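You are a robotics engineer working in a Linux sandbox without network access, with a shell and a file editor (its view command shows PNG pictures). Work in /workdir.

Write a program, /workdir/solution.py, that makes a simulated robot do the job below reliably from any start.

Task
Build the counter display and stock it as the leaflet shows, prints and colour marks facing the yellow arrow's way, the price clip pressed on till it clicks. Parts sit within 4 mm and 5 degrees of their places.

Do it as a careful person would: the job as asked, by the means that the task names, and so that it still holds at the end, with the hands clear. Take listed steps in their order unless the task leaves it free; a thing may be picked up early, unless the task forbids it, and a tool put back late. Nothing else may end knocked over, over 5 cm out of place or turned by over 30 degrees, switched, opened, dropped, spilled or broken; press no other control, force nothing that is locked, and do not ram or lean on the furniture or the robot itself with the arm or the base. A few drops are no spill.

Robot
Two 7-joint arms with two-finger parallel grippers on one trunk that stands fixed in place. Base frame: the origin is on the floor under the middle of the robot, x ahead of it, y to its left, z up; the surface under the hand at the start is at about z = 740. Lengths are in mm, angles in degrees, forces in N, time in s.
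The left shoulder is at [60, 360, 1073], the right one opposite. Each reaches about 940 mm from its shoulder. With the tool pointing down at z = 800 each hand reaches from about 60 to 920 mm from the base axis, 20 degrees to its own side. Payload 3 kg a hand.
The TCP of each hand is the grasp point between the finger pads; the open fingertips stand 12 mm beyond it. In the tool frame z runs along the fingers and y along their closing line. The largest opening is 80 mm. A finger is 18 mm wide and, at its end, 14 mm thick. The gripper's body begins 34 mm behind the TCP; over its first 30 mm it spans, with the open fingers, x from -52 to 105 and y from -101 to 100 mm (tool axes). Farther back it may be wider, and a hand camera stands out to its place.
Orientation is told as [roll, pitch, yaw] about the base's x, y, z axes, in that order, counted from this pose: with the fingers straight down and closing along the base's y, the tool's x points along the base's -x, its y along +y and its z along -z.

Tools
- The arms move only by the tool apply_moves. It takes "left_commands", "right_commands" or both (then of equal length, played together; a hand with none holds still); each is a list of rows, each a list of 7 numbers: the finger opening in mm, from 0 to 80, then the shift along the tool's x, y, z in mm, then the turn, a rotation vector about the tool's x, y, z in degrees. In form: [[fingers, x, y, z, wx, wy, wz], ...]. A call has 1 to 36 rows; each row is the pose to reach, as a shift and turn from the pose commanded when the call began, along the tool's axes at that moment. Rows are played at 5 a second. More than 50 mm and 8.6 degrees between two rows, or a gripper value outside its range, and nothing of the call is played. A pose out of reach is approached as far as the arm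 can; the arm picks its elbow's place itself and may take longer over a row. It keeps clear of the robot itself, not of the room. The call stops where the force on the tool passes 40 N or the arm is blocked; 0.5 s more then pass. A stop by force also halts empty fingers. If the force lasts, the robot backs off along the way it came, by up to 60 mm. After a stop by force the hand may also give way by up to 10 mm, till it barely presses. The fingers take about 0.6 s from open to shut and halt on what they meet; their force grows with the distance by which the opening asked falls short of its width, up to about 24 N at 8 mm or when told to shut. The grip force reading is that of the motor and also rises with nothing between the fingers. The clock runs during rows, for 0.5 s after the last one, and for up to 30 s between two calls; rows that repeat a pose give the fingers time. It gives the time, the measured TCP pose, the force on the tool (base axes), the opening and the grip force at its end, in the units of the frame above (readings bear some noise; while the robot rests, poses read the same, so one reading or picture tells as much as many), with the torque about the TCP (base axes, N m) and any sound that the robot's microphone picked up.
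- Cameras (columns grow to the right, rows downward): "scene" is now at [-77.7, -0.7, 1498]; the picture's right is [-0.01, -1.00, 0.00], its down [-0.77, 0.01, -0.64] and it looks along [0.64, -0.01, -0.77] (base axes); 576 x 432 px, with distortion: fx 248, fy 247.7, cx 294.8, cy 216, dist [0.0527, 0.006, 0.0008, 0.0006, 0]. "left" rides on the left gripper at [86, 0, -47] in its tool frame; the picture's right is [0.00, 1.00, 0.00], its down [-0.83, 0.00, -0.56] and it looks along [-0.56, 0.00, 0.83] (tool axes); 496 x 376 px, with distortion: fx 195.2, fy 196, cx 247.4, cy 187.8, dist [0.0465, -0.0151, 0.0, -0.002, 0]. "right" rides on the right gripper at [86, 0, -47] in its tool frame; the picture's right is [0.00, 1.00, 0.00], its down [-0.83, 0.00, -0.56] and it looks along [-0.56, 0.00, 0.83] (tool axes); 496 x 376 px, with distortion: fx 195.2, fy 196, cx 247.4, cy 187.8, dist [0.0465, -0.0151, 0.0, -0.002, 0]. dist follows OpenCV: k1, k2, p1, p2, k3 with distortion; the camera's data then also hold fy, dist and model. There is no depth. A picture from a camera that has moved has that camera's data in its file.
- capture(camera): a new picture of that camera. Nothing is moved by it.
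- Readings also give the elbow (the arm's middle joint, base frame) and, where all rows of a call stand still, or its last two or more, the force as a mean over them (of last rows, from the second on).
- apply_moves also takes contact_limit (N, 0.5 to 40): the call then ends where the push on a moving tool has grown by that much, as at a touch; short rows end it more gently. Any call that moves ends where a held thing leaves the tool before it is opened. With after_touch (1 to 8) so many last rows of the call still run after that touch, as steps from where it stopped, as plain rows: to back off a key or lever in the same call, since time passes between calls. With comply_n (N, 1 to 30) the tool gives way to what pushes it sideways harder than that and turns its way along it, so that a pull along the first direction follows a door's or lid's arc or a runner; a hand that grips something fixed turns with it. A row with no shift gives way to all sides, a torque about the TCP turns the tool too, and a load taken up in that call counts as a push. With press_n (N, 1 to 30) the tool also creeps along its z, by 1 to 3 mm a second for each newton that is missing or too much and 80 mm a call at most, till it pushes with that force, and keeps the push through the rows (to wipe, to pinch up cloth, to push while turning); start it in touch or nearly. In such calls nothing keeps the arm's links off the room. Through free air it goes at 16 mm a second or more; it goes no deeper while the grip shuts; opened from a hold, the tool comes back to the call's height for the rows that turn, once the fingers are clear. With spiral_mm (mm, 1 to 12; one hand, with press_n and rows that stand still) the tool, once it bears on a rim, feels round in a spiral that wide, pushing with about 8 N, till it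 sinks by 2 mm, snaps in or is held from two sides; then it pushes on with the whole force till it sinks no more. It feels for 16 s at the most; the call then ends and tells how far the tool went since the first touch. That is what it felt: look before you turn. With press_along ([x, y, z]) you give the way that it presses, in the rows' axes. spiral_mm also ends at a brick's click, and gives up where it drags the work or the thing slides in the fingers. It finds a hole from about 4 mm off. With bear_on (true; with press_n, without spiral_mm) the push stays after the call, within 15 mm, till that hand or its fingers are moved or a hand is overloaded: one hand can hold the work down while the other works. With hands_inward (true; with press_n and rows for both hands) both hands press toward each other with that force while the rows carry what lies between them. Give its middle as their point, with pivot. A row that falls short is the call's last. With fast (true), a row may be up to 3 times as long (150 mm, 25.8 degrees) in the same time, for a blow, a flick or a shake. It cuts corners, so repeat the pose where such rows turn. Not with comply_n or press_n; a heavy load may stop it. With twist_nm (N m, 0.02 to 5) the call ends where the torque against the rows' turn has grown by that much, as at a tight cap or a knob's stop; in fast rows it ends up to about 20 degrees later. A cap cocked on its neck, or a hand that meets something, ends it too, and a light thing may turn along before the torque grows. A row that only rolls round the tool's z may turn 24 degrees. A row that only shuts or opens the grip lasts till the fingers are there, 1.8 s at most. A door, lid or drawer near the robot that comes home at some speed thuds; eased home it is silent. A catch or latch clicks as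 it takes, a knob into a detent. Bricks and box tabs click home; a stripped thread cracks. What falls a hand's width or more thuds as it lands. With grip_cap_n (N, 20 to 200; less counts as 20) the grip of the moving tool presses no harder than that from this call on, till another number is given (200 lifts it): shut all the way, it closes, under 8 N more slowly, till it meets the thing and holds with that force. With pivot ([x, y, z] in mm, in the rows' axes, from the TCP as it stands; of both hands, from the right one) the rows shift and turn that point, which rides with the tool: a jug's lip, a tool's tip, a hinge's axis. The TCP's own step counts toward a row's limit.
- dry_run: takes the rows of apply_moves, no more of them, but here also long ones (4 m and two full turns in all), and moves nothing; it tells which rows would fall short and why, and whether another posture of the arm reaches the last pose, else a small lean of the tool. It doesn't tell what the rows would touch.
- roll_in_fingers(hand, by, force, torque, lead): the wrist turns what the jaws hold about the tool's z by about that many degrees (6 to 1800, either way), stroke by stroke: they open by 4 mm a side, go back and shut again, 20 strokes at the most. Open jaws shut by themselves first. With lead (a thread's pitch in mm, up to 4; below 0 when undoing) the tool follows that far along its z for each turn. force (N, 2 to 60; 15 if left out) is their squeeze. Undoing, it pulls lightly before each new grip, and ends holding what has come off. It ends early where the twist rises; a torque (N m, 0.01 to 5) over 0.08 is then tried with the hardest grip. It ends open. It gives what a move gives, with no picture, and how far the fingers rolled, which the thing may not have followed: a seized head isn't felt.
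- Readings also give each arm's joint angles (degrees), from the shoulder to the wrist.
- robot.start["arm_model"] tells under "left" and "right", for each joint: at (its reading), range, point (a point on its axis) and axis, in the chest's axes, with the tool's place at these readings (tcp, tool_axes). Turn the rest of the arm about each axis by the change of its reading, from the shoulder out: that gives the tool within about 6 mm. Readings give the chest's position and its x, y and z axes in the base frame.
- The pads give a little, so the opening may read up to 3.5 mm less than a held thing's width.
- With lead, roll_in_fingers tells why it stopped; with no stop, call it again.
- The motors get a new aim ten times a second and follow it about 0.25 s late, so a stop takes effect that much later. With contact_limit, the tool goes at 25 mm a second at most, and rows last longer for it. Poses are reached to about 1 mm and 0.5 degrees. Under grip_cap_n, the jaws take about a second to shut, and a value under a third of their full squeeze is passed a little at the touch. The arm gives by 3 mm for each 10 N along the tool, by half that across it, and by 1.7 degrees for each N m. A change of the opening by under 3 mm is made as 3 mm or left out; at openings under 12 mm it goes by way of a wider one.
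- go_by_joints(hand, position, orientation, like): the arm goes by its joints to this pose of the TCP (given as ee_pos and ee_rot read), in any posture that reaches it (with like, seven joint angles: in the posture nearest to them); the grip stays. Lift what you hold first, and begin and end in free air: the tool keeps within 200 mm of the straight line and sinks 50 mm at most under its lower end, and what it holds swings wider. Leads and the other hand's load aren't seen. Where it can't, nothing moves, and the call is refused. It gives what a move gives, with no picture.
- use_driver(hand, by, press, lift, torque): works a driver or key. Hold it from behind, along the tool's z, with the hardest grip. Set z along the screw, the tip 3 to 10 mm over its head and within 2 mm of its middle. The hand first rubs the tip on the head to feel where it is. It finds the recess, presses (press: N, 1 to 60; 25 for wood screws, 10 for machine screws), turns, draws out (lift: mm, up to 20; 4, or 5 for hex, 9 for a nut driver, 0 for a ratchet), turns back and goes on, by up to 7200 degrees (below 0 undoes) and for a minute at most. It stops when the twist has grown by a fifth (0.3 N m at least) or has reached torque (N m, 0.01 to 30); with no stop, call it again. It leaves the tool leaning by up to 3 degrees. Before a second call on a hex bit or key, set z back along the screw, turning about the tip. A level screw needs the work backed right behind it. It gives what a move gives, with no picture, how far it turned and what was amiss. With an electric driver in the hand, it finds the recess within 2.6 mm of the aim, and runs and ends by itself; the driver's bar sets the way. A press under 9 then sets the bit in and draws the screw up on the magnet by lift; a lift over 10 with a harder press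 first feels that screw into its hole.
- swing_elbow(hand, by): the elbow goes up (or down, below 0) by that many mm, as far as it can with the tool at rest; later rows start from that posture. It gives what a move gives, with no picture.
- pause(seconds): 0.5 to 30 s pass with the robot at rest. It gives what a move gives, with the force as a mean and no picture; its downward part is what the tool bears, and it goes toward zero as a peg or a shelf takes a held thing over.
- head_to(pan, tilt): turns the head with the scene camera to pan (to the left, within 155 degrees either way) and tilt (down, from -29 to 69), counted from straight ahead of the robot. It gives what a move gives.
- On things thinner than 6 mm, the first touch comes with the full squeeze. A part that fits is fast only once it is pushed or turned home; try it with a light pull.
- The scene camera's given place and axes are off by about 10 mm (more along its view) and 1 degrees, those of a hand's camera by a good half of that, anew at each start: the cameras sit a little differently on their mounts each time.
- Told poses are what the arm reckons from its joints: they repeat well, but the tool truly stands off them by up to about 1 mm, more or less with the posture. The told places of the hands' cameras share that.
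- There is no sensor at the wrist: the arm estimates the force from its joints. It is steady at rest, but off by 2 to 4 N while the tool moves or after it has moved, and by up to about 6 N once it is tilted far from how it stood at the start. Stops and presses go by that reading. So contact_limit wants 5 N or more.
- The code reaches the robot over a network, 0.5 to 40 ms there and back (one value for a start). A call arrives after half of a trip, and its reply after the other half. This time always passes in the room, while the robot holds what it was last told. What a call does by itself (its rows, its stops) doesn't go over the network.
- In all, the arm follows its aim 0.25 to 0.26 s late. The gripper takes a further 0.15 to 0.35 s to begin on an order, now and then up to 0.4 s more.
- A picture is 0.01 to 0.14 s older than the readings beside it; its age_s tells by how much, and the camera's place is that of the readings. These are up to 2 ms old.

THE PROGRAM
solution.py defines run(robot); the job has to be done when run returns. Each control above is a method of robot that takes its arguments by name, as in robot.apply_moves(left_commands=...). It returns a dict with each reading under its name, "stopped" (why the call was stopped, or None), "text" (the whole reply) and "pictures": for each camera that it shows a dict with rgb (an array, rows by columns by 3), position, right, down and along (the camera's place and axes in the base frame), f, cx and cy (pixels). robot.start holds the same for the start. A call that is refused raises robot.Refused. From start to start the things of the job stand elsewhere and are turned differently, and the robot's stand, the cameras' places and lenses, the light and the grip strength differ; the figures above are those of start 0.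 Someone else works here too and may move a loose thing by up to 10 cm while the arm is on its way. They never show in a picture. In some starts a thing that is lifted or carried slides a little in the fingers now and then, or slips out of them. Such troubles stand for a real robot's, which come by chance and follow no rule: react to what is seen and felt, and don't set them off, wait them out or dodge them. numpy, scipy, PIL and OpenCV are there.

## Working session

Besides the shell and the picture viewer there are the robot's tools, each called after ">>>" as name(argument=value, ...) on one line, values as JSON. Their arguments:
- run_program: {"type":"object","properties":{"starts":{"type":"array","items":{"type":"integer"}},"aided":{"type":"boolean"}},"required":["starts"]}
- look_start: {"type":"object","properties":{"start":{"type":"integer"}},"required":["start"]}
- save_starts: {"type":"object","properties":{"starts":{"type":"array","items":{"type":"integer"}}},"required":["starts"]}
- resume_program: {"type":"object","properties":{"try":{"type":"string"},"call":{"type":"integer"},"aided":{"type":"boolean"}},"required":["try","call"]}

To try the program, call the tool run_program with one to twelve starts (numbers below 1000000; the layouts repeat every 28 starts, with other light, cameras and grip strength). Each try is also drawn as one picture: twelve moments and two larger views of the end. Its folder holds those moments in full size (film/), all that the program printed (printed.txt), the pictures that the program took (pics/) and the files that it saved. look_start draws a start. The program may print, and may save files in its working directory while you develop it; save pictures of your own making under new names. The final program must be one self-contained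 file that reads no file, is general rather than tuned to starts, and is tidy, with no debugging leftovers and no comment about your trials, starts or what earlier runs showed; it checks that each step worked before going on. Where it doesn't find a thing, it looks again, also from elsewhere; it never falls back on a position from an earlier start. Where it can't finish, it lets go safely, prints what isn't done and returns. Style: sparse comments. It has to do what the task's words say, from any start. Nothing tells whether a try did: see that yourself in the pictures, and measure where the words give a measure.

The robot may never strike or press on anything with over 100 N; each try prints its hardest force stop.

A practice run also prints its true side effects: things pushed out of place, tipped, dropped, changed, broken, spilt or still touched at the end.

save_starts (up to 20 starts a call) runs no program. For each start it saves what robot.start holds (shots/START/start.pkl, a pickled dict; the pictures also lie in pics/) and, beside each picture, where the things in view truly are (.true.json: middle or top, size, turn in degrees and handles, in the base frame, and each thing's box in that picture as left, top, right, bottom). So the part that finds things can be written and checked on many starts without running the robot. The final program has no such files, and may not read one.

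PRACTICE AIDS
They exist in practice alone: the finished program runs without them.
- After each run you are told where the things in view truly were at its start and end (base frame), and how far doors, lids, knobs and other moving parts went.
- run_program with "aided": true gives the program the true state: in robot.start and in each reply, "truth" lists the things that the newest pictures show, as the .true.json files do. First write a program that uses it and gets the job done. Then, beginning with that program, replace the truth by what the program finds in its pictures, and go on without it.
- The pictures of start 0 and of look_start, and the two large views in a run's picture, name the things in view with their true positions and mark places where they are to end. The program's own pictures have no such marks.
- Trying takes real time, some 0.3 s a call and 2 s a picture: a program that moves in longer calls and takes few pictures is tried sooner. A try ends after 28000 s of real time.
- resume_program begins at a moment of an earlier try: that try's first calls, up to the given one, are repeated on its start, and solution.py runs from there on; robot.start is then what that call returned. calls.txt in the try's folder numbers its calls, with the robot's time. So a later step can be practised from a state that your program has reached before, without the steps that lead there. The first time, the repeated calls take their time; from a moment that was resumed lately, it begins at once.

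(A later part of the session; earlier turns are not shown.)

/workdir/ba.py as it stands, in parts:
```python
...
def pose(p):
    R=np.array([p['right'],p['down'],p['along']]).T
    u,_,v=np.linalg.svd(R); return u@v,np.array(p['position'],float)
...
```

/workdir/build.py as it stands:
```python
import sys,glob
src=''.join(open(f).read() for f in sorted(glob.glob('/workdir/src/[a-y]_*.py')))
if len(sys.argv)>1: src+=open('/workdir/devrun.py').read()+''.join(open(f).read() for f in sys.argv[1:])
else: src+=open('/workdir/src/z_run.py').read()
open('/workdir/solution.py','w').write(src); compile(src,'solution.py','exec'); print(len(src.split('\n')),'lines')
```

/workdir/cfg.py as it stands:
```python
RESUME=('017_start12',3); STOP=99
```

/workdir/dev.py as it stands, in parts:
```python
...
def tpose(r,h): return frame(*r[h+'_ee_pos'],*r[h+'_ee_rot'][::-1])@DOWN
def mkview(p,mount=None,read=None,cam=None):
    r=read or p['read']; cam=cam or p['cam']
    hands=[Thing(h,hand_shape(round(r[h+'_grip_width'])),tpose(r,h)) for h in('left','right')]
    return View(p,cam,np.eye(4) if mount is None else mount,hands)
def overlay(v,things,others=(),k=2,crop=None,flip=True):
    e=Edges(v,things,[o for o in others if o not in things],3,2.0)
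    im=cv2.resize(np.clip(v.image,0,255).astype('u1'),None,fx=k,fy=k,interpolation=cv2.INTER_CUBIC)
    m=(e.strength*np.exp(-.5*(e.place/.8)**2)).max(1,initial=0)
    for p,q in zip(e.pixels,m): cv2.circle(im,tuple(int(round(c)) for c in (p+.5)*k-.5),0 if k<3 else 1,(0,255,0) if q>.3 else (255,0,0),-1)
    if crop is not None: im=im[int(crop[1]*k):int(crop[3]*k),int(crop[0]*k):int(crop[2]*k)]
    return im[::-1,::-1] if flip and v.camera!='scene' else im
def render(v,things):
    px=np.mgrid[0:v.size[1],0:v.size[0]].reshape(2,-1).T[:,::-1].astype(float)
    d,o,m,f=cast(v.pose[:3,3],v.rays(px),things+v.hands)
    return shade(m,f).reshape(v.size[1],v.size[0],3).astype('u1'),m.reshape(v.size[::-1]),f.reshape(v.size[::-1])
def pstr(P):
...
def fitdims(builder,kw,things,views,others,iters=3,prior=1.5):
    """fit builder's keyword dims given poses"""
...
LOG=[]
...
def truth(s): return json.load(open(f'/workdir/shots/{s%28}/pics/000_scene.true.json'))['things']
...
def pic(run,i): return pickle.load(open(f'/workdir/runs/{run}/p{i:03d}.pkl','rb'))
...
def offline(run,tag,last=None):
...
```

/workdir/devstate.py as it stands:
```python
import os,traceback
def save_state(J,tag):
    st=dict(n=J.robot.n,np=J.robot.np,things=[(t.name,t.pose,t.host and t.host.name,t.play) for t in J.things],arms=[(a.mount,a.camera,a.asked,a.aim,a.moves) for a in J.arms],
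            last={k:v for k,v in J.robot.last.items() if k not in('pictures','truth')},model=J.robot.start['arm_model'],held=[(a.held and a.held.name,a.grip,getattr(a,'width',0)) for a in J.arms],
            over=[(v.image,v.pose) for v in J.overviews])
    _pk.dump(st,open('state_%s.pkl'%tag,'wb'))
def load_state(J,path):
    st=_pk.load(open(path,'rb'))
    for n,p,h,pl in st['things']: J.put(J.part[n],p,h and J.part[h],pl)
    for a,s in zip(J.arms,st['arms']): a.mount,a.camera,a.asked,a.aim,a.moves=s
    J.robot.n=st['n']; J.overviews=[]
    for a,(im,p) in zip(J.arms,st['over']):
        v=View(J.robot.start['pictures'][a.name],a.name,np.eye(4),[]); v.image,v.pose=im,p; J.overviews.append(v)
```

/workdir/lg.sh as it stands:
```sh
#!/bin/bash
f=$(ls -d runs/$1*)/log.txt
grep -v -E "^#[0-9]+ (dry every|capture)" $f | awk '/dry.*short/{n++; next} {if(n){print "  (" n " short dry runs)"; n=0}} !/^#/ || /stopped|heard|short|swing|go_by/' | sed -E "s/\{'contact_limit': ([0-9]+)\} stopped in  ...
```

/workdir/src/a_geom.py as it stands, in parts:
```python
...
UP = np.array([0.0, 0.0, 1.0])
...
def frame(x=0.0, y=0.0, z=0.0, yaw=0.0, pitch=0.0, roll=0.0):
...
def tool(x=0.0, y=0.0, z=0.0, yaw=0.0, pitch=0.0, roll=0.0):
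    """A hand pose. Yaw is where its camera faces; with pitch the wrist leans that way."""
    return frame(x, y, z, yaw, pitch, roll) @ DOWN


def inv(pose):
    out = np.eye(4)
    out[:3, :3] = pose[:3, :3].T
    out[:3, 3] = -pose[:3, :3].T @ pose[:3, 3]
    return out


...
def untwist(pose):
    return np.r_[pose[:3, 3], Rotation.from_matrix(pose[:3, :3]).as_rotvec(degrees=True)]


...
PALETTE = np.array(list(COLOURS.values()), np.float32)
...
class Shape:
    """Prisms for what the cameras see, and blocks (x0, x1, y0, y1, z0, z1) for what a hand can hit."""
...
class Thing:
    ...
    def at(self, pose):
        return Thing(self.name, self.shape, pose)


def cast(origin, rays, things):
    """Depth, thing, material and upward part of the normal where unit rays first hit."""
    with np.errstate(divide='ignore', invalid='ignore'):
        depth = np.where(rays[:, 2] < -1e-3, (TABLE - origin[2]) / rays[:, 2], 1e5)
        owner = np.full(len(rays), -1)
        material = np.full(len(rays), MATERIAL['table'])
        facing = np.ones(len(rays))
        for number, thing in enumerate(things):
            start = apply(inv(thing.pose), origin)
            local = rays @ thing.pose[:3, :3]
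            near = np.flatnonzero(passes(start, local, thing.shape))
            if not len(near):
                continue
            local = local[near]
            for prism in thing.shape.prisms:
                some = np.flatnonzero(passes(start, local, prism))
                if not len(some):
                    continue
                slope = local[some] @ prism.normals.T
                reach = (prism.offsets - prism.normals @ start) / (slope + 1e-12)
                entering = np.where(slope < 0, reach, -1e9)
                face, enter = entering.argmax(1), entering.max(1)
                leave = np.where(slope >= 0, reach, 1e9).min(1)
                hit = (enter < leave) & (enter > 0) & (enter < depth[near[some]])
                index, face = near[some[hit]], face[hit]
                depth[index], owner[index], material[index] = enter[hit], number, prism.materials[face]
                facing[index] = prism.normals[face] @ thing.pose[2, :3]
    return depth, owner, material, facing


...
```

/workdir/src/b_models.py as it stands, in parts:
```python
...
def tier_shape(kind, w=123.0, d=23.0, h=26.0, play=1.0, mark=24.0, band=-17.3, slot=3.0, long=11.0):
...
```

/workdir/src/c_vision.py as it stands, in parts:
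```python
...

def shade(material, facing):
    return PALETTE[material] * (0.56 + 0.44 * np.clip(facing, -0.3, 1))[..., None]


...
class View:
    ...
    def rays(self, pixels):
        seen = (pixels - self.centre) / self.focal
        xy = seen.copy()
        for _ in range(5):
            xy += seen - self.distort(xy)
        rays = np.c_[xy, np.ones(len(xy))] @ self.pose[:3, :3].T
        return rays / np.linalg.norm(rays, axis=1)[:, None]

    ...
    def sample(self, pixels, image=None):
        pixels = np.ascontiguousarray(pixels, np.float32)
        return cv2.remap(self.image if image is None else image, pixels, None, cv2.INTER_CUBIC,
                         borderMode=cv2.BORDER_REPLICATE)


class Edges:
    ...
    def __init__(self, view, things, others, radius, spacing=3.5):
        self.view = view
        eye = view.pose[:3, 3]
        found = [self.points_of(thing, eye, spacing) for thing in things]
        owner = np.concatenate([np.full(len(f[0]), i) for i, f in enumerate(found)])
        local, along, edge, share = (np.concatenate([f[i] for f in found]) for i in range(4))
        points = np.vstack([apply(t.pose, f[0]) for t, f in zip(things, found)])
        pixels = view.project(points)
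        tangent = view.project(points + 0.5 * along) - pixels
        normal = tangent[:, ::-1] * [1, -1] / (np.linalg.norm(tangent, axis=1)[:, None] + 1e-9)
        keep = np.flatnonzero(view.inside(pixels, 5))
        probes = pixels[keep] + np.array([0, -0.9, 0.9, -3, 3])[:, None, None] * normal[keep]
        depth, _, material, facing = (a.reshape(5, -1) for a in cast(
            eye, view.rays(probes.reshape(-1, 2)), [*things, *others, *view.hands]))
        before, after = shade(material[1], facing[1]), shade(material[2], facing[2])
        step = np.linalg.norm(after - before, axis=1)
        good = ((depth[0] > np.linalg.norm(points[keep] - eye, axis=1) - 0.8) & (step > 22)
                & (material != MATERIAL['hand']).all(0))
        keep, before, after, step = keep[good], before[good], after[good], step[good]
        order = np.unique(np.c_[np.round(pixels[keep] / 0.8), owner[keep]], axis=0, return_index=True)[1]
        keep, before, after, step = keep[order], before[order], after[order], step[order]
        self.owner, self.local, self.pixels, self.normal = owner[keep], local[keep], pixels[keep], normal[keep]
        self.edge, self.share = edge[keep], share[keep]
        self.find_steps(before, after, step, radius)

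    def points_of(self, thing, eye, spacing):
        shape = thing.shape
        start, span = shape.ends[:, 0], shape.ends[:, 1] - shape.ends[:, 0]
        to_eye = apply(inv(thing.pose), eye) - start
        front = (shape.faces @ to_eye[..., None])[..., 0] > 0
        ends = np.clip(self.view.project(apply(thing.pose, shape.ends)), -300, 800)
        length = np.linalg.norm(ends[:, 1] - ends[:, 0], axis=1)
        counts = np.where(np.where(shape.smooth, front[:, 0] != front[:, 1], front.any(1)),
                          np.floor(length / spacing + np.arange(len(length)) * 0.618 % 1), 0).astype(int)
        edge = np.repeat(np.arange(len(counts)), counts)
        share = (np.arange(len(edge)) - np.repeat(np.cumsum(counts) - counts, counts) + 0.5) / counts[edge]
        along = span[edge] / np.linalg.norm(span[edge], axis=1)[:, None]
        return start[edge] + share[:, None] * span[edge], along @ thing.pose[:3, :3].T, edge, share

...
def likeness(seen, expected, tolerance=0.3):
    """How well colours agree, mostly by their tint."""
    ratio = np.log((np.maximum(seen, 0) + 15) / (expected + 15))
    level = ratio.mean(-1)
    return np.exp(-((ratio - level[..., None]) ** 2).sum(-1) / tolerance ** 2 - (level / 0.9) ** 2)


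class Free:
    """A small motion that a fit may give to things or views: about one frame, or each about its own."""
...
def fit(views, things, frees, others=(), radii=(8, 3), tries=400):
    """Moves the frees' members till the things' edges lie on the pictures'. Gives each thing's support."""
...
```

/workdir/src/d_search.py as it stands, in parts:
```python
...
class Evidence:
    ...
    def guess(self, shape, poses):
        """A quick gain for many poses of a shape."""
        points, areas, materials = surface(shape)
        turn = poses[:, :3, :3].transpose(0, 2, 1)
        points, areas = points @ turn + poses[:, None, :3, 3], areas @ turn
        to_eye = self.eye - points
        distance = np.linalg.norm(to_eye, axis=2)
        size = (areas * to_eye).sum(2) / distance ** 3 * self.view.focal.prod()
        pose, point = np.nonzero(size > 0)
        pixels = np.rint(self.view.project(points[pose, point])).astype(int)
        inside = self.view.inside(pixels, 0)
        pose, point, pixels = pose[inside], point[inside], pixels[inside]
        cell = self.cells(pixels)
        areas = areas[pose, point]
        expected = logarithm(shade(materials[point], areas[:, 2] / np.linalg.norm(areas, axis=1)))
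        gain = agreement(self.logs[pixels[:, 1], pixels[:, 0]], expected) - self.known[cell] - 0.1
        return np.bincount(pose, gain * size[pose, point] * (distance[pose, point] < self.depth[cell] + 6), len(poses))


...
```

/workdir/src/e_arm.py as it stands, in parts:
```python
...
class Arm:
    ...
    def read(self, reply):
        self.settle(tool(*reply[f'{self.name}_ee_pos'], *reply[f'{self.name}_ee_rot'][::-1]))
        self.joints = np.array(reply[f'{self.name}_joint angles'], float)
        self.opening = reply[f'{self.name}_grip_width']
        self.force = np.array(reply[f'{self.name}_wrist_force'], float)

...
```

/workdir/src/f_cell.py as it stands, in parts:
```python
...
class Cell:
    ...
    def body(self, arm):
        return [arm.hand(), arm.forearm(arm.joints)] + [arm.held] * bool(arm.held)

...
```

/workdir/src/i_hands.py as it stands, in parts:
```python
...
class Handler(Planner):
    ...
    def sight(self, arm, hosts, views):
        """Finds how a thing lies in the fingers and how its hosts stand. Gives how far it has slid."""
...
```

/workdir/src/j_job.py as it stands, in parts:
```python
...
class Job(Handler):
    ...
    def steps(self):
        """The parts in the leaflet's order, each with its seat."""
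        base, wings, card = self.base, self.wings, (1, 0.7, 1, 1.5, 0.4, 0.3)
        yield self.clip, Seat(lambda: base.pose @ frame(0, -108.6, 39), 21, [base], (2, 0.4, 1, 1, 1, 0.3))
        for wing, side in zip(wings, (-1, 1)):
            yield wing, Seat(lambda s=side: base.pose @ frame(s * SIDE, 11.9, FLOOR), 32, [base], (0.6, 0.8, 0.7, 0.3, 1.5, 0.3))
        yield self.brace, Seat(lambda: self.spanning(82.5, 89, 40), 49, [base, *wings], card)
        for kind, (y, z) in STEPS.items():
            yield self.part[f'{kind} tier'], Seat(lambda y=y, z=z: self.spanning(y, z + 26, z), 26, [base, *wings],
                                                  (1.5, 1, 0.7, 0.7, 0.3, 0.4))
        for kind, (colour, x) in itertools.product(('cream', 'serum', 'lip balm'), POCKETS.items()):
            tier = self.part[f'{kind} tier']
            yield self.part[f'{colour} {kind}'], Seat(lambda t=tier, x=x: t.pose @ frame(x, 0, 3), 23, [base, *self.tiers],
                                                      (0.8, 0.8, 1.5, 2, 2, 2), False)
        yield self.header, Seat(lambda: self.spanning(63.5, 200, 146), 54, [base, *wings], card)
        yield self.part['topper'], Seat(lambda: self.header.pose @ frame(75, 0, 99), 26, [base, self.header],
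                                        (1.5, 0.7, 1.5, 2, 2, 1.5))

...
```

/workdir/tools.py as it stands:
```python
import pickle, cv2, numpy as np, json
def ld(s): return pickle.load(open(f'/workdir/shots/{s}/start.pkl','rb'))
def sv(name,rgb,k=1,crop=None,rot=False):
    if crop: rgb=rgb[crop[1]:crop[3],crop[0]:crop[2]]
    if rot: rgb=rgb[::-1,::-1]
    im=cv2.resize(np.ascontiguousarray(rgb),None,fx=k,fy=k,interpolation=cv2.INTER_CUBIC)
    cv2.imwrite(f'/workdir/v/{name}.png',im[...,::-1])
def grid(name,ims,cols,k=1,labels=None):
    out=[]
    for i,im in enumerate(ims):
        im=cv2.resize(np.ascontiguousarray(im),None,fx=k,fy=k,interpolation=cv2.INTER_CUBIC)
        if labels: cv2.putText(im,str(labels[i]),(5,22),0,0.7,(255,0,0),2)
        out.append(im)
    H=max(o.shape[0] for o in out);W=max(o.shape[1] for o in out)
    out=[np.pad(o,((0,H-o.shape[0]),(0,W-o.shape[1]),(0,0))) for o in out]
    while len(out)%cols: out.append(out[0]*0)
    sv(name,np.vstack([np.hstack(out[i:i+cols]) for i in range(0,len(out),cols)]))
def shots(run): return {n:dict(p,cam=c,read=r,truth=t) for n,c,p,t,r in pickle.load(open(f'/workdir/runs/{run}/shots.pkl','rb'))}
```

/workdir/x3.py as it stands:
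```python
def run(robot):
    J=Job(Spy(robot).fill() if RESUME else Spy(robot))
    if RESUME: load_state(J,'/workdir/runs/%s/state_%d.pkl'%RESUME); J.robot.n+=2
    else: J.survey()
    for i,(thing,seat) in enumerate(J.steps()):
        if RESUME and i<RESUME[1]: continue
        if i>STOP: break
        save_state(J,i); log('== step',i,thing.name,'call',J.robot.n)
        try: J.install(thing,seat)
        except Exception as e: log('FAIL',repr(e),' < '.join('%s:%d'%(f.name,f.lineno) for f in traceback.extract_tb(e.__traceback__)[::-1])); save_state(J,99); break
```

View /workdir/v/a.png

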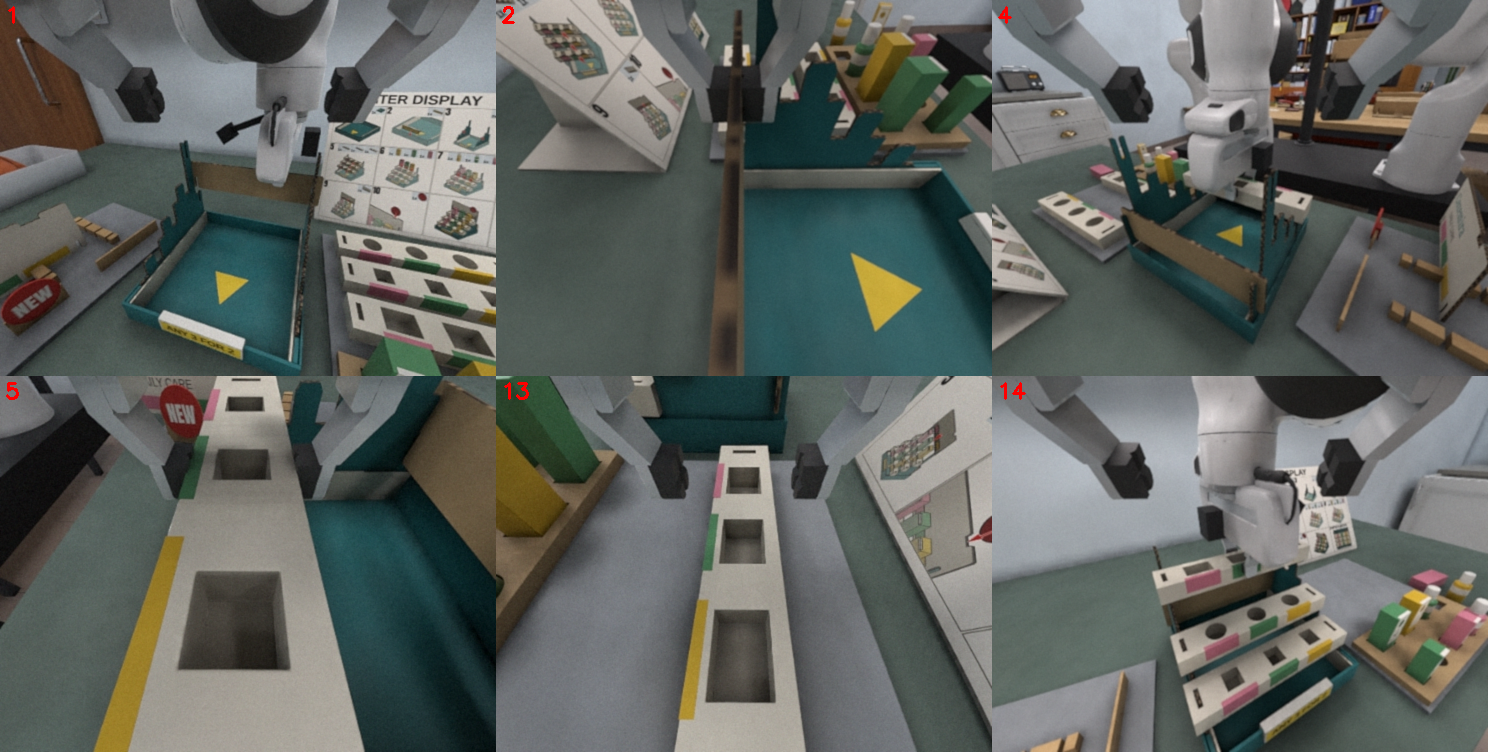

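```bash
cd /workdir && cat > t11.py <<'E'
from dev import *
for t in truth(12):
    print(t['name'],t.get('size'),end='; ')
print()
J=offline('018',4)
m={a.name:a.mount for a in J.arms}
for name,own,obs in(('lip balm tier',5,4),('serum tier',10,9),('cream tier',15,14)):
    pb,pa=pic('018_start12',own),pic('018_start12',obs)
    vb,va=mkview(pb,m['right']),mkview(pa,m['left'])
    H=tpose(pb['read'],'right'); kind=name[:-5]
    t=J.part[name].at(H@inv(tool(0,0,23.5,180)))
    kw=dict(d=23.0,play=1.0,mark=24.,band=-17.3,slot=3.,long=11.)
    r=fit([vb],[t],[Free([t],[1,.4,.3,.6,1,.6],H)],[],(9,4,2.5))
    print(pb['read']['right_grip_width'],untwist(inv(H)@t.pose@tool(0,0,23.5,180)),r[t])
    for it in range(2):
        kw=fitdims(lambda i,**k:tier_shape(kind,**k),kw,[t],[vb],[],2,1)
        r=fit([vb],[t],[Free([t],[1,.4,1,.6,1,.6],H)],[],(4,2.5))
        print(untwist(inv(H)@t.pose@tool(0,0,23.5,180)),r[t])
E
python t11.py
```

```text
display base [235.0, 221.0, 36.0]; stepped wing [4.0, 187.0, 200.0]; stepped wing [4.0, 187.0, 200.0]; back brace [246.0, 4.0, 56.0]; header card [246.0, 4.0, 100.0]; round topper [56.0, 11.0, 56.0]; lip balm tier [246.0, 46.0, 26.0]; lip balm carton [22.0, 22.0, 72.0]; lip balm carton [22.0, 22.0, 72.0]; lip balm carton [22.0, 22.0, 72.0]; serum tier [246.0, 46.0, 26.0]; serum bottle [28.0, 28.0, 78.0]; serum bottle [28.0, 28.0, 78.0]; serum bottle [28.0, 28.0, 78.0]; cream tier [246.0, 46.0, 26.0]; cream carton [36.0, 26.0, 84.0]; 
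43.9 [-0.25  0.42  1.19 -1.53 -0.11 -0.03] (np.float64(0.6305750650905834), 635)
lip balm tier d=22.98(0.02), play=0.92(0.48), mark=24.29(0.15), band=-17.26(0.03), slot=1.83(0.87), long=11.00(1.00) match 0.64
[-0.18  0.36  1.24 -2.04 -0.05 -0.04] (np.float64(0.6523489905368545), 659)
lip balm tier d=22.97(0.02), play=0.88(0.46), mark=24.19(0.14), band=-17.29(0.03), slot=0.78(0.87), long=11.00(1.00) match 0.65
[-0.13  0.32  1.28 -2.36  0.   -0.04] (np.float64(0.6606139158835974), 658)
42.3 [ 0.25 -0.48  0.17 -0.55  1.4  -0.82] (np.float64(0.27308166457327127), 678)
serum tier d=23.50(0.04), play=0.89(0.60), mark=24.02(0.14), band=-17.34(0.03), slot=3.18(0.94), long=11.00(1.00) match 0.28
[ 0.51 -0.53  0.46 -1.2   1.85 -0.89] (np.float64(0.2881637351776223), 672)
serum tier d=23.48(0.04), play=0.87(0.60), mark=23.98(0.15), band=-17.33(0.03), slot=3.22(0.97), long=11.00(1.00) match 0.28
[ 0.35 -0.43  0.85 -2.    1.63 -0.76] (np.float64(0.29540101144305914), 676)
42.8 [-0.05 -0.37 -0.05 -0.76 -0.25  0.1 ] (np.float64(0.38472990990913786), 698)
cream tier d=22.55(0.04), play=0.94(0.39), mark=24.16(0.14), band=-17.39(0.03), slot=3.00(1.00), long=11.00(1.00) match 0.40
[ 0.01 -0.32 -0.07 -0.86 -0.26  0.01] (np.float64(0.41008072519817634), 730)
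cream tier d=22.56(0.04), play=0.91(0.38), mark=24.18(0.14), band=-17.41(0.03), slot=3.00(1.00), long=11.00(1.00) match 0.43
[ 0.03 -0.33 -0.09 -0.79 -0.25  0.01] (np.float64(0.4260359301405149), 709)
```

```bash
cd /workdir && cat > t11.py <<'E'
from dev import *
J=offline('018',4)
m={a.name:a.mount for a in J.arms}
ims=[]
for name,own,obs in(('lip balm tier',5,4),('serum tier',10,9),('cream tier',15,14)):
    pb=pic('018_start12',own)
    vb=mkview(pb,m['right'])
    H=tpose(pb['read'],'right'); kind=name[:-5]
    for d in(23,22.5,22,21.5):
        t=Thing('',tier_shape(kind,d=d,band=-17.3*d/23),H@inv(tool(0,0,23.5,180)))
        r=fit([vb],[t],[Free([t],[2,.4,2,.6,2,.6],H)],[],(9,4,2.5))
        print(name,d,untwist(inv(H)@t.pose@tool(0,0,23.5,180)),'%.2f'%r[t][0])
        if d==23: ims.append(overlay(vb,[t],k=2,crop=(110,0,390,376)))
grid('a',ims,3)
E
python t11.py
```

```text
lip balm tier 23 [-0.25  0.41  1.25 -1.68 -0.08 -0.03] 0.63
lip balm tier 22.5 [-0.06  0.53  0.51 -0.45  0.12 -0.03] 0.63
lip balm tier 22 [ 1.03  0.42 -0.3  -0.75  0.34 -0.07] 0.57
lip balm tier 21.5 [ 0.14  0.28 -1.49 -1.12  0.18 -0.05] 0.50
serum tier 23 [-0.79  0.63  2.66 -0.03 -0.16 -0.14] 0.38
serum tier 22.5 [-0.78  0.69  1.55  1.04 -0.24 -0.16] 0.40
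serum tier 22 [-0.68  0.49  0.4  -0.13 -0.3  -0.14] 0.41
serum tier 21.5 [-0.55  0.47 -0.29  0.37 -0.05 -0.15] 0.41
cream tier 23 [ 0.04  0.63  2.21 -0.59 -0.28  0.07] 0.42
cream tier 22.5 [-2.02  0.79  0.97  0.91 -0.46  0.08] 0.41
cream tier 22 [-0.06  0.83  0.09  1.38 -0.56  0.16] 0.44
cream tier 21.5 [-0.05  0.81 -0.17  0.05 -0.63  0.29] 0.42
```

View /workdir/v/a.png

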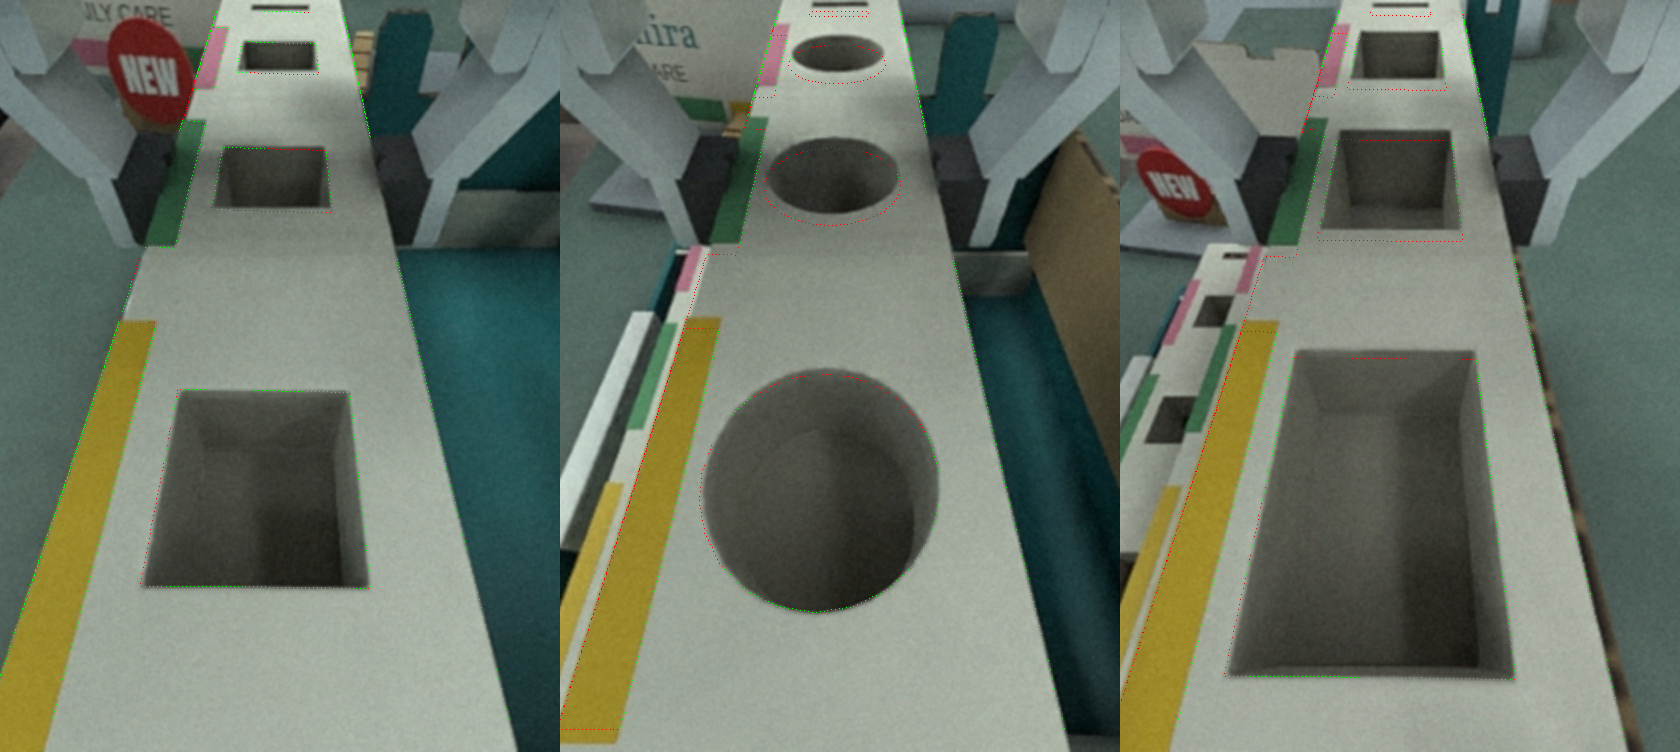

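```bash
cd /workdir && sed -i 's/for d in(23,22.5,22,21.5)/for d in(23,22.5,22)/; s/\[\],(9,4,2.5))/[],(30,10,4,2.5),1200)/; s/Free(\[t\],\[2,.4,2,.6,2,.6\]/Free([t],[3,.4,3,.6,3,.6]/' t11.py && time python t11.py; grep -A12 "#25[4-9] " runs/018_start12/log.txt | cut -c1-140 | sed -n '1,20p'
```

```text
lip balm tier 23 [-0.25  0.41  1.25 -1.67 -0.08 -0.03] 0.63
lip balm tier 22.5 [-0.06  0.53  0.51 -0.45  0.12 -0.03] 0.63
lip balm tier 22 [ 0.08  0.53 -0.22 -0.    0.39 -0.06] 0.51
serum tier 23 [-0.8   0.63  2.66 -0.01 -0.16 -0.15] 0.38
serum tier 22.5 [-0.79  0.7   1.47  1.18 -0.31 -0.16] 0.39
serum tier 22 [-0.68  0.49  0.4  -0.08 -0.3  -0.14] 0.41
cream tier 23 [ 0.04  0.63  2.21 -0.6  -0.28  0.07] 0.42
cream tier 22.5 [-0.81  0.87  0.85  1.66 -0.51  0.07] 0.40
cream tier 22 [-0.06  0.83  0.09  1.38 -0.56  0.15] 0.44
#254 apply r t348 n15 [584.9, -260.2, 822.6] [89.9, -0.3, -0.1] w 51.5 F [-0.2, -0.7, 0.3]  
#255 capture right -> p013
  recheck cream tier 0.68 580 share 0.25 [-0.9  0.9  0.   0.   0.  -0.1]
#256 apply r t349 n1 [585.6, -259.6, 799.1] [89.9, -0.4, -0.1] w 51.5 F [1.0, -0.4, 0.0]  
#257 apply r t353 n17 [586.3, -258.9, 772.3] [89.9, -0.3, -0.1] w 51.5 F [0.3, 0.1, 0.1] {'contact_limit': 8} 
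#258 apply r t355 n2 [586.3, -259.2, 772.4] [89.9, 0.2, -0.1] w 42.8 F [0.6, -0.5, 0.1]  
#259 apply r t356 n4 [585.7, -259.4, 786.6] [89.9, 0.2, -0.1] w 42.8 F [0.5, 0.1, -1.0] {'contact_limit': 20} 
#260 dry every row is in reach
#261 apply r t361 n21 [569.1, 37.2, 913.7] [88.8, -0.1, 0.1] w 42.8 F [-0.7, -1.2, -0.5]  
#262 dry every row is in reach
#263 apply l t364 n10 [422.8, 121.3, 1049.6] [-30.3, -25.9, 0.1] w 80.0 F [-0.7, 1.4, -1.4]  
#264 capture left -> p014
#265 capture right -> p015
  sight cream tier [ 0.2  0.3  2.3 -1.5 -0.1  0.1] [0.  0.  0.1 0.2 0.  0. ] cream tier 0.62/885 base 0.25/244 near wing 0.54/113 far wing 0
#266 apply r t365 n1 [568.7, 36.1, 912.4] [88.8, 0.3, -1.4] w 42.8 F [0.6, -1.2, -1.4]  
#267 apply r t369 n15 [569.0, 36.3, 875.8] [88.8, 0.2, -1.4] w 42.8 F [1.0, -0.5, 0.8] {'contact_limit': 8} 
  lowered cream tier left -1.9 [-0.1  0.4 -1.9 -0.1  0.1 -0. ]
#268 apply r t369 n1 [569.0, 36.4, 875.8] [88.8, 0.2, -1.4] w 42.8 F [1.1, -0.6, 0.9]  
#269 apply r t371 n2 [569.0, 36.4, 875.8] [88.8, 0.2, -1.4] w 51.8 F [1.0, -0.5, 0.5]  
real	0m1.282s
user	0m2.201s
sys	0m0.028s
```

```bash
cd /workdir && cat > t11.py <<'E'
from dev import *
J=offline('018',4)
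m={a.name:a.mount for a in J.arms}
def scaled(sh,k):
    out=[]
    for p in sh.prisms:
        q=copy.copy(p); q.corners=p.corners*[1,k,1]; n=p.normals/[1,k,1]; l=np.linalg.norm(n,axis=1); q.normals=n/l[:,None]; q.offsets=p.offsets/l; out.append(q)
    return Shape(out)
ims=[]
for name,own,obs in(('lip balm tier',5,4),('serum tier',10,9),('cream tier',15,14)):
    pb=pic('018_start12',own)
    vb=mkview(pb,m['right'])
    H=tpose(pb['read'],'right'); kind=name[:-5]
    for k in(1,.98,.96,.94,.92):
        t=Thing('',scaled(tier_shape(kind),k),H@inv(tool(0,0,23.5,180)))
        r=fit([vb],[t],[Free([t],[3,.4,3,.6,3,.6],H)],[],(30,10,4,2.5),1200)
        print(name,pb['read']['right_grip_width'],k,untwist(inv(H)@t.pose@tool(0,0,23.5,180)),'%.2f'%r[t][0])
        if k==.94: ims.append(overlay(vb,[t],k=1.5,crop=(110,0,390,376)))
grid('a',ims,3)
E
python t11.py
```

```text
lip balm tier 43.9 1 [-0.25  0.41  1.25 -1.67 -0.08 -0.03] 0.63
lip balm tier 43.9 0.98 [-0.06  0.43  0.56 -1.04  0.12 -0.04] 0.68
lip balm tier 43.9 0.96 [ 0.05  0.37 -0.06 -1.18  0.36 -0.05] 0.61
lip balm tier 43.9 0.94 [ 0.11  0.28 -1.23 -1.25  0.17 -0.04] 0.57
lip balm tier 43.9 0.92 [ 0.21  0.22 -2.17 -1.27  0.16 -0.04] 0.57
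serum tier 42.3 1 [-0.8   0.63  2.66 -0.01 -0.16 -0.15] 0.38
serum tier 42.3 0.98 [-0.78  0.52  1.6  -0.46 -0.18 -0.16] 0.39
serum tier 42.3 0.96 [-0.65  0.41  0.46 -0.81 -0.36 -0.14] 0.49
serum tier 42.3 0.94 [-0.44  0.4  -0.1  -0.39 -0.11 -0.15] 0.50
serum tier 42.3 0.92 [-0.37  0.34 -0.72 -0.03  0.15 -0.15] 0.40
cream tier 42.8 1 [ 0.04  0.63  2.21 -0.6  -0.28  0.07] 0.42
cream tier 42.8 0.98 [-0.01  0.53  1.06 -0.94 -0.43  0.08] 0.43
cream tier 42.8 0.96 [-0.06  0.49  0.1  -0.59 -0.39  0.07] 0.52
cream tier 42.8 0.94 [-0.05  0.42 -0.32 -0.48 -0.12  0.05] 0.49
cream tier 42.8 0.92 [ 1.44  0.36 -1.2  -0.33  0.08  0.08] 0.44
```

```bash
cd /workdir && python - <<'E'
p='src/j_job.py'; s=open(p).read()
s=s.replace("t.pose @ frame(x, 0, 3), 23,","t.pose @ frame(x, 0, 9), 17,")
open(p,'w').write(s)
E
echo "RESUME=('018_start12',7); STOP=99" > cfg.py; python build.py cfg.py devstate.py x3.py
cat > t11.py <<'E'
from dev import *
J=offline('018',99)
R=J.right; t=R.held
ims=[]
v=mkview(pic('018_start12',24),R.mount); t.pose=tpose(pic('018_start12',24)['read'],'right')@R.grip
ims.append(overlay(v,[t,*J.tiers],J.things,k=2,crop=(60,0,440,376)))
ims.append(pic('018_start12',17)['rgb'][::-1,::-1].repeat(2,0).repeat(2,1)[:,120:880])
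grid('a',ims,2)
E
python t11.py
```

```text
1840 lines
```

>>> resume_program(try="018_start12", call=271)

```text
start 12: the program ran to its end; ended at 476 s after 76 calls; force stops 0; side effects: cd pack21 is still touched; picture: runs/019_start12/film.png
truly, at the start (base frame, mm): display base middle [527.0, 39.0, 758.0], turned -91.0 degrees; stepped wing middle [499.0, 410.0, 849.0], turned -101.0 degrees; stepped wing middle [493.0, 376.0, 849.0], turned -101.0 degrees; back brace middle [480.0, 307.0, 777.0], turned -11.0 degrees; header card middle [486.0, 341.0, 799.0], turned -11.0 degrees; round topper middle [391.0, 267.0, 785.0], turned -11.0 degrees; lip balm tier middle [562.0, -260.0, 762.0], turned -90.0 degrees; lip balm carton middle [368.0, -260.0, 785.0], turned -90.0 degrees; lip balm carton middle [368.0, -148.0, 785.0], turned -90.0 degrees; lip balm carton middle [345.0, -434.0, 776.0], turned 162.0 degrees; serum tier middle [628.0, -260.0, 762.0], turned -90.0 degrees; serum bottle middle [368.0, -316.0, 788.0], turned -90.0 degrees; serum bottle middle [426.0, -293.0, 788.0], turned -90.0 degrees; serum bottle middle [415.0, -433.0, 779.0], turned -116.0 degrees; cream tier middle [496.0, -260.0, 762.0], turned -90.0 degrees; cream carton middle [476.0, -464.0, 753.0], turned -6.0 degrees
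truly, at the end (base frame, mm): display base middle [528.0, 37.0, 758.0], turned -91.0 degrees; stepped wing middle [539.0, -75.0, 844.0], turned -91.0 degrees; stepped wing middle [543.0, 148.0, 844.0], turned -91.0 degrees; back brace middle [624.0, 34.0, 812.0], turned -91.0 degrees; header card middle [388.0, 359.0, 799.0], turned -10.0 degrees; round topper middle [391.0, 267.0, 785.0], turned -11.0 degrees; lip balm tier middle [472.0, 38.0, 793.0], turned -91.0 degrees; lip balm carton middle [368.0, -260.0, 785.0], turned -90.0 degrees; lip balm carton middle [368.0, -148.0, 785.0], turned -90.0 degrees; lip balm carton middle [345.0, -434.0, 776.0], turned 162.0 degrees; serum tier middle [521.0, 37.0, 829.0], turned -91.0 degrees; serum bottle middle [368.0, -316.0, 788.0], turned -90.0 degrees; serum bottle middle [426.0, -293.0, 788.0], turned -90.0 degrees; serum bottle middle [415.0, -433.0, 779.0], turned -116.0 degrees; cream tier middle [570.0, 35.0, 865.0], turned -91.0 degrees; cream carton middle [571.0, 101.0, 900.0], turned -91.0 degrees
```

```bash
cd /workdir && ./lg.sh 019 130
```

```text
== step 7 pink cream call 273
 plan pink cream right 4.9 (-0.0 3.9 77.6 | -90.0 -40.0 -0.0) of 23
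 recheck pink cream 0.78 100 share 0.93 [ 0.8 0. -0.6 0. 0. -0. ]
 sight pink cream [ 0.2 0.1 -0.3 0.4 -1.5 -0.2] [0.7 0.2 0.5 0.4 0.9 0.4] pink cream 0.77/114 []
#291 apply r t410 n8 [533.1, -522.9, 818.5] [134.8, -38.2, 0.6] w 35.4 F [-0.2, -0.7, 0.5] cl6 STOP row 7
 set down pink cream left 1.1
 plan pink cream right 0.7 (0.0 0.0 73.0 | 180.0 0.0 0.0) of 67
 recheck pink cream 0.69 108 share 0.87 [-0.9 2.3 0. 0. 0. 0.6]
 sight pink cream [ 0.4 0.5 -0.1 1.1 -0.9 0.1] [0.4 0.1 0.3 0.2 0.3 0.4] pink cream 0.32/141 base 0.33/60 cream tier 0.73/308 lip 
 lowered pink cream left -0.1 [-0. -0. -0.1 0.1 -0. 0. ]
== step 8 green cream call 312
 plan green cream right 0.8 (0.0 0.0 73.0 | 180.0 9.0 0.0) of 79
 recheck green cream 0.61 106 share 0.51 [-0.1 -0.9 0. 0. 0. 0.3]
 sight green cream [ 4.3 0.2 -1.8 -0.5 2. -0. ] [0.3 0.1 0.2 0.2 0.2 0.4] green cream 0.34/148 base 0.33/103 cream tier 0.61/255 l
#326 apply r t459 n13 [569.4, 39.6, 950.7] [88.9, 7.1, -0.3] w 25.5 F [1.1, 0.3, 0.7] cl8 STOP row 4
 lowered green cream left 21.9 [ 0.2 -0.2 21.9 -0.2 -0.1 0.1]
 sight green cream [-2.6 0.1 1. 0.8 -1.3 -0. ] [0.4 0.1 0.2 0.2 0.3 0.4] green cream 0.33/146 base 0.34/104 cream tier 0.64/269 li
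#330 apply r t463 n13 [569.9, 37.9, 950.9] [88.7, 7.9, 0.6] w 25.5 F [0.7, -0.7, -0.2] cl8 STOP row 4
 lowered green cream left 20.9 [-1.2 -0.2 20.9 -0.1 0.5 -0.2]
 sight green cream [-2.7 0. 1.1 0.7 -1.3 -0.1] [0.4 0.1 0.2 0.2 0.3 0.4] green cream 0.35/139 base 0.33/103 cream tier 0.62/266 li
#334 apply r t466 n13 [571.5, 35.8, 951.4] [88.7, 10.2, 0.9] w 25.5 F [-0.7, -1.0, 0.4] cl8 STOP row 3
 lowered green cream left 19.8 [-0.1 2.1 19.8 0.3 -0.3 -0.1]
 sight green cream [ 2.6 -0. -1.1 -0.5 1.4 0.4] [0.3 0.1 0.2 0.2 0.2 0.4] green cream 0.37/144 base 0.32/104 cream tier 0.62/256 l
#338 apply r t469 n13 [568.5, 37.4, 951.1] [89.2, 8.6, 0.4] w 25.5 F [0.7, -1.6, -0.7] cl8 STOP row 4
 lowered green cream left 21.4 [ 0.2 -0.9 21.4 0.3 0. 0.1]
 sight green cream [ 2.2 -0.2 -1. -0.8 1. 0.1] [0.3 0.1 0.2 0.2 0.2 0.4] green cream 0.32/148 base 0.33/104 cream tier 0.62/243 li
#342 apply r t472 n13 [569.5, 38.6, 951.0] [89.2, 7.5, -0.3] w 25.5 F [-0.3, -1.3, -0.4] cl8 STOP row 3
 lowered green cream left 22.9 [ 0.8 0.4 22.9 -0. 0.1 -0.1]
 sight green cream [ 1.8 -0.1 -0.7 -0.8 0.9 -0.3] [0.3 0.1 0.2 0.2 0.2 0.4] green cream 0.29/155 base 0.35/105 cream tier 0.62/245
#346 apply r t475 n13 [569.1, 43.2, 951.2] [89.1, 7.0, -1.3] w 25.5 F [0.4, -0.8, 1.0] cl8 STOP row 2
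 lowered green cream left 24.2 [-1.4 0.1 24.2 0.1 -0.2 0.1]
FAIL Trouble('the green cream does not go in') insert:1681 < install:1781 < run:1838
```

View /workdir/v/a.png

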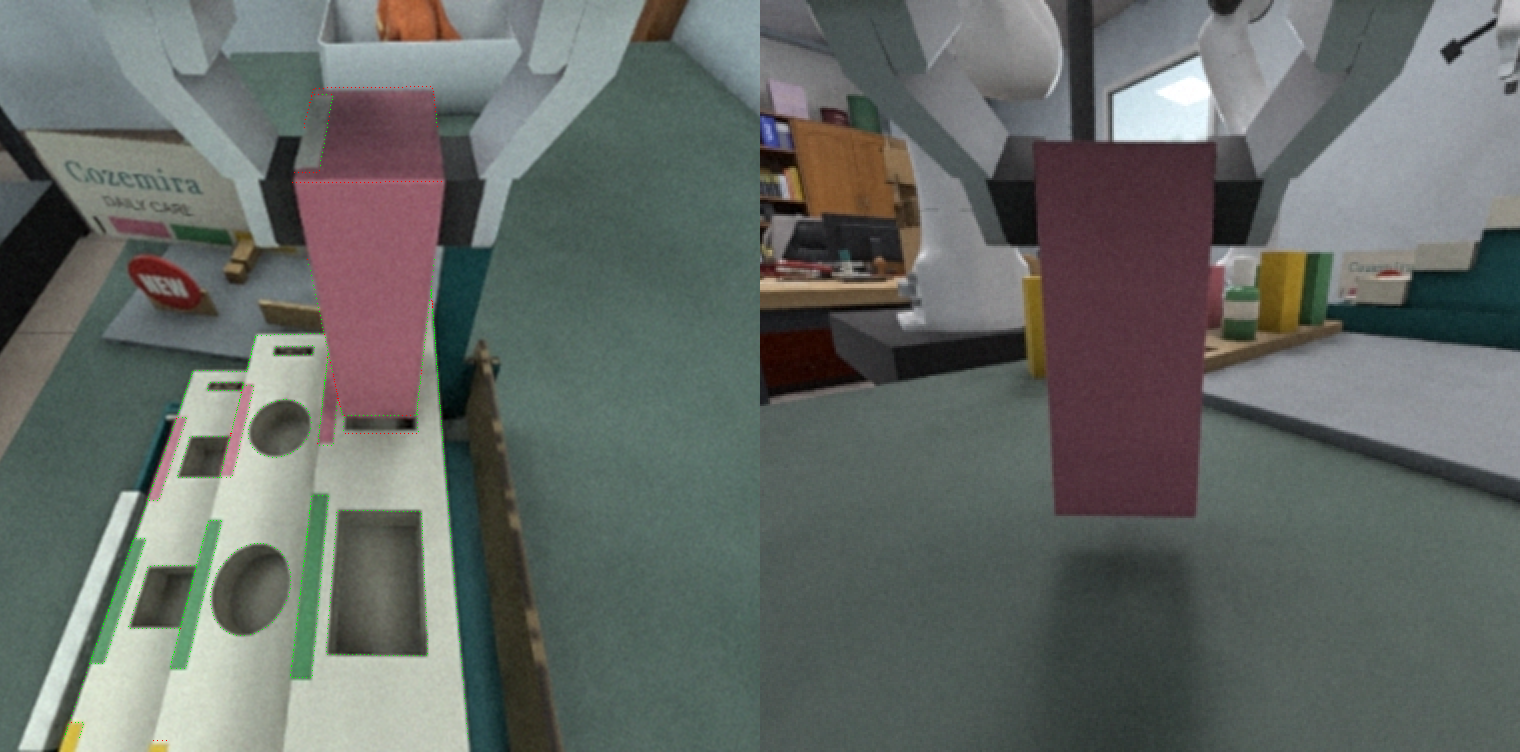

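```bash
cd /workdir && python - <<'E'
import re
def sub(p,*pairs):
    s=open(p).read()
    for a,b in pairs:
        assert a in s,(p,a); s=s.replace(a,b)
    open(p,'w').write(s)
open('ed.py','w').write('''def sub(p,*pairs):
    p='/workdir/'+p
    s=open(p).read()
    for a,b in pairs:
        assert a in s,(p,a); s=s.replace(a,b)
    open(p,'w').write(s)
''')
sub('src/a_geom.py',('"""Depth, thing, material and upward part of the normal where unit rays first hit."""','"""Depth, thing, material and normal where unit rays first hit."""'),
 ("facing = np.ones(len(rays))","facing = np.tile(UP, (len(rays), 1))"),("prism.normals[face] @ thing.pose[2, :3]","prism.normals[face] @ thing.pose[:3, :3].T"))
sub('src/c_vision.py',("""    return PALETTE[material] * (0.56 + 0.44 * np.clip(facing, -0.3, 1))[..., None]
""","""    return PALETTE[material] * light(facing)[..., None]
"""),
("def shade(","def light(facing):\n    return 0.56 + 0.44 * np.clip(facing[..., 2], -0.3, 1)\n\n\ndef shade("),
("""        depth, _, material, facing = (a.reshape(5, -1) for a in cast(
            eye, view.rays(probes.reshape(-1, 2)), [*things, *others, *view.hands]))
        before, after = shade(material[1], facing[1]), shade(material[2], facing[2])
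""","""        depth, body, material, facing = (a.reshape(5, len(keep), *a.shape[1:]) for a in cast(
            eye, view.rays(probes.reshape(-1, 2)), [*things, *others, *view.hands]))
        before, after = self.colours(probes, body, material, facing)
"""),
("""    def points_of(""","""    def colours(self, probes, body, material, facing):
        \"\"\"The colours to expect on both sides of each point: a face is as bright as it looks near its edges.\"\"\"
        usual = light(facing[1:3])
        if not probes.size:
            return PALETTE[material[1:3]]
        key = ((body * 32 + material) * 125 + (np.rint(2 * facing) + 2) @ [25, 5, 1]).ravel()
        face = np.unique(key, return_inverse=True)[1].reshape(body.shape)
        seen, own = self.view.sample(probes[3:]), PALETTE[material[3:]]
        level = np.clip(seen.sum(-1) / own.sum(-1), 0.3, 1.25)
        weight = likeness(seen, own * level[..., None], 0.2) * (face[3:] == face[1:3])
        total, count = (np.bincount(face[3:].ravel(), w.ravel(), face.max() + 1)[face[1:3]] for w in (weight * level, weight))
        return PALETTE[material[1:3]] * ((total + 2 * usual) / (count + 2))[..., None]

    def points_of("""))
sub('src/d_search.py',("shade(materials[point], areas[:, 2] / np.linalg.norm(areas, axis=1))","shade(materials[point], areas / np.linalg.norm(areas, axis=1)[:, None])"))
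sub('dev.py',("f.reshape(v.size[::-1])","f[:,2].reshape(v.size[::-1])"))
E
cat > t11.py <<'E'
from dev import *
import sys
J=offline('019',99)
R=J.right; t=R.held
ims=[]
for i in range(5,11):
    p=pic('019_start12',i); v=mkview(p,R.mount); H=tpose(p['read'],'right'); R.pose=H; R.grip=inv(tool(0,0,73,180,9)); t.pose=H@R.grip
    J.sight(R,[J.base,*J.tiers],[v]); print(LOG[-1][:190], untwist(inv(J.tiers[0].pose@frame(0,0,6))@t.pose))
    if i<7: ims.append(overlay(v,[t,*J.tiers],J.things,k=2,crop=(100,60,400,376)))
grid('a',ims,2)
E
grep capture runs/019_start12/log.txt | tr '\n' ' '; python t11.py; cat t6.py | head -50
```

```text
#281 capture right -> p000 #289 capture right -> p001 #299 capture right -> p002 #306 capture right -> p003 #317 capture right -> p004 #324 capture right -> p005 #328 capture right -> p006 #332 capture right -> p007 #336 capture right -> p008 #340 capture right -> p009 #344 capture right -> p010   sight green cream [-1.25  0.49  0.74  0.95  0.54  0.33] [0.26 0.08 0.14 0.17 0.15 0.38] green cream 0.72/119 base 0.33/103 cream tier 0.70/264 lip balm tier 0.81/249 serum tier 0.80/276 [] [-1.82  1.01 32.39  0.58  0.38  0.03]
  sight green cream [ 2.52  0.24  0.27  0.76 -2.67  0.55] [0.36 0.07 0.14 0.17 0.28 0.37] green cream 0.65/113 base 0.32/103 cream tier 0.71/270 lip balm tier 0.80/261 serum tier 0.75/267 [] [-7.43  1.79 31.07  1.32  5.61 -0.44]
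  sight green cream [-1.57  0.52  0.78  0.95  0.52  0.25] [0.26 0.08 0.14 0.17 0.15 0.37] green cream 0.74/121 base 0.32/101 cream tier 0.70/261 lip balm tier 0.81/250 serum tier 0.79/267 [] [-1.83  0.45 30.31  0.03  0.51 -0.38]
  sight green cream [-1.25  0.47  0.43  1.1   0.53  0.42] [0.27 0.08 0.15 0.17 0.16 0.38] green cream 0.75/117 base 0.32/101 cream tier 0.68/265 lip balm tier 0.81/242 serum tier 0.81/237 [] [ 1.48 -0.25 32.77 -0.81 -0.52 -0.55]
  sight green cream [-1.13  0.42  0.9   0.92  0.42  0.34] [0.26 0.08 0.14 0.17 0.15 0.38] green cream 0.75/117 base 0.34/103 cream tier 0.69/261 lip balm tier 0.81/245 serum tier 0.79/257 [] [-2.68  0.04 30.29 -0.68  0.57 -0.06]
  sight green cream [-0.88  0.73  0.66  0.82  0.52  0.37] [0.25 0.07 0.14 0.17 0.15 0.36] green cream 0.74/133 base 0.34/104 cream tier 0.69/259 lip balm tier 0.80/254 serum tier 0.76/279 [] [-5.14  1.05 29.41  0.45  1.5   0.07]
from dev import *
import sys
def tname(n): return {'base':'display base','header':'header card','brace':'back brace','topper':'round topper'}.get(n) or ('stepped wing' if 'wing' in n else n if 'tier' in n else n.split(' ',1)[-1]+(' bottle' if 'serum' in n else ' carton'))
def report(S,T):
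    out=[]
    for t in S.things:
        o=off(t.pose,t.shape.middle,T,tname(t.name))
        if o is not None and not(t.name in('pink cream','green cream','yellow cream') and abs(o[:2]).max()>30):
            if ('serum' in t.name and 'tier' not in t.name) or t.pose[2,2]<.5: o[3]=0
            if abs(o).max()>1.6: out.append('%s %s'%(t.name,o.round(1)))
    print('  OFF:',out,'MISSING',[n for n,t in S.part.items() if t not in S.things])
if __name__=='__main__':
  for s in map(int,sys.argv[1:]):
    st=ld(s); T=truth(s); t=time.time(); LOG.clear(); P=pics(f'008_start{s}')
    vs=[mkview(p) for p in P]
    S=Survey(Fake(st)); S.find_furniture(vs[:2]); t1=time.time()-t
    S.mount_roughly(S.left,vs[2:5]); S.mount_roughly(S.right,vs[7:10])
    for v in vs: v.pose=v.told@(S.left if v.camera=='left' else S.right).mount
    S.find_parts(vs)
    print(s,'%.1f %.1f'%(t1,time.time()-t)); print('\n'.join(LOG)); report(S,T)
```

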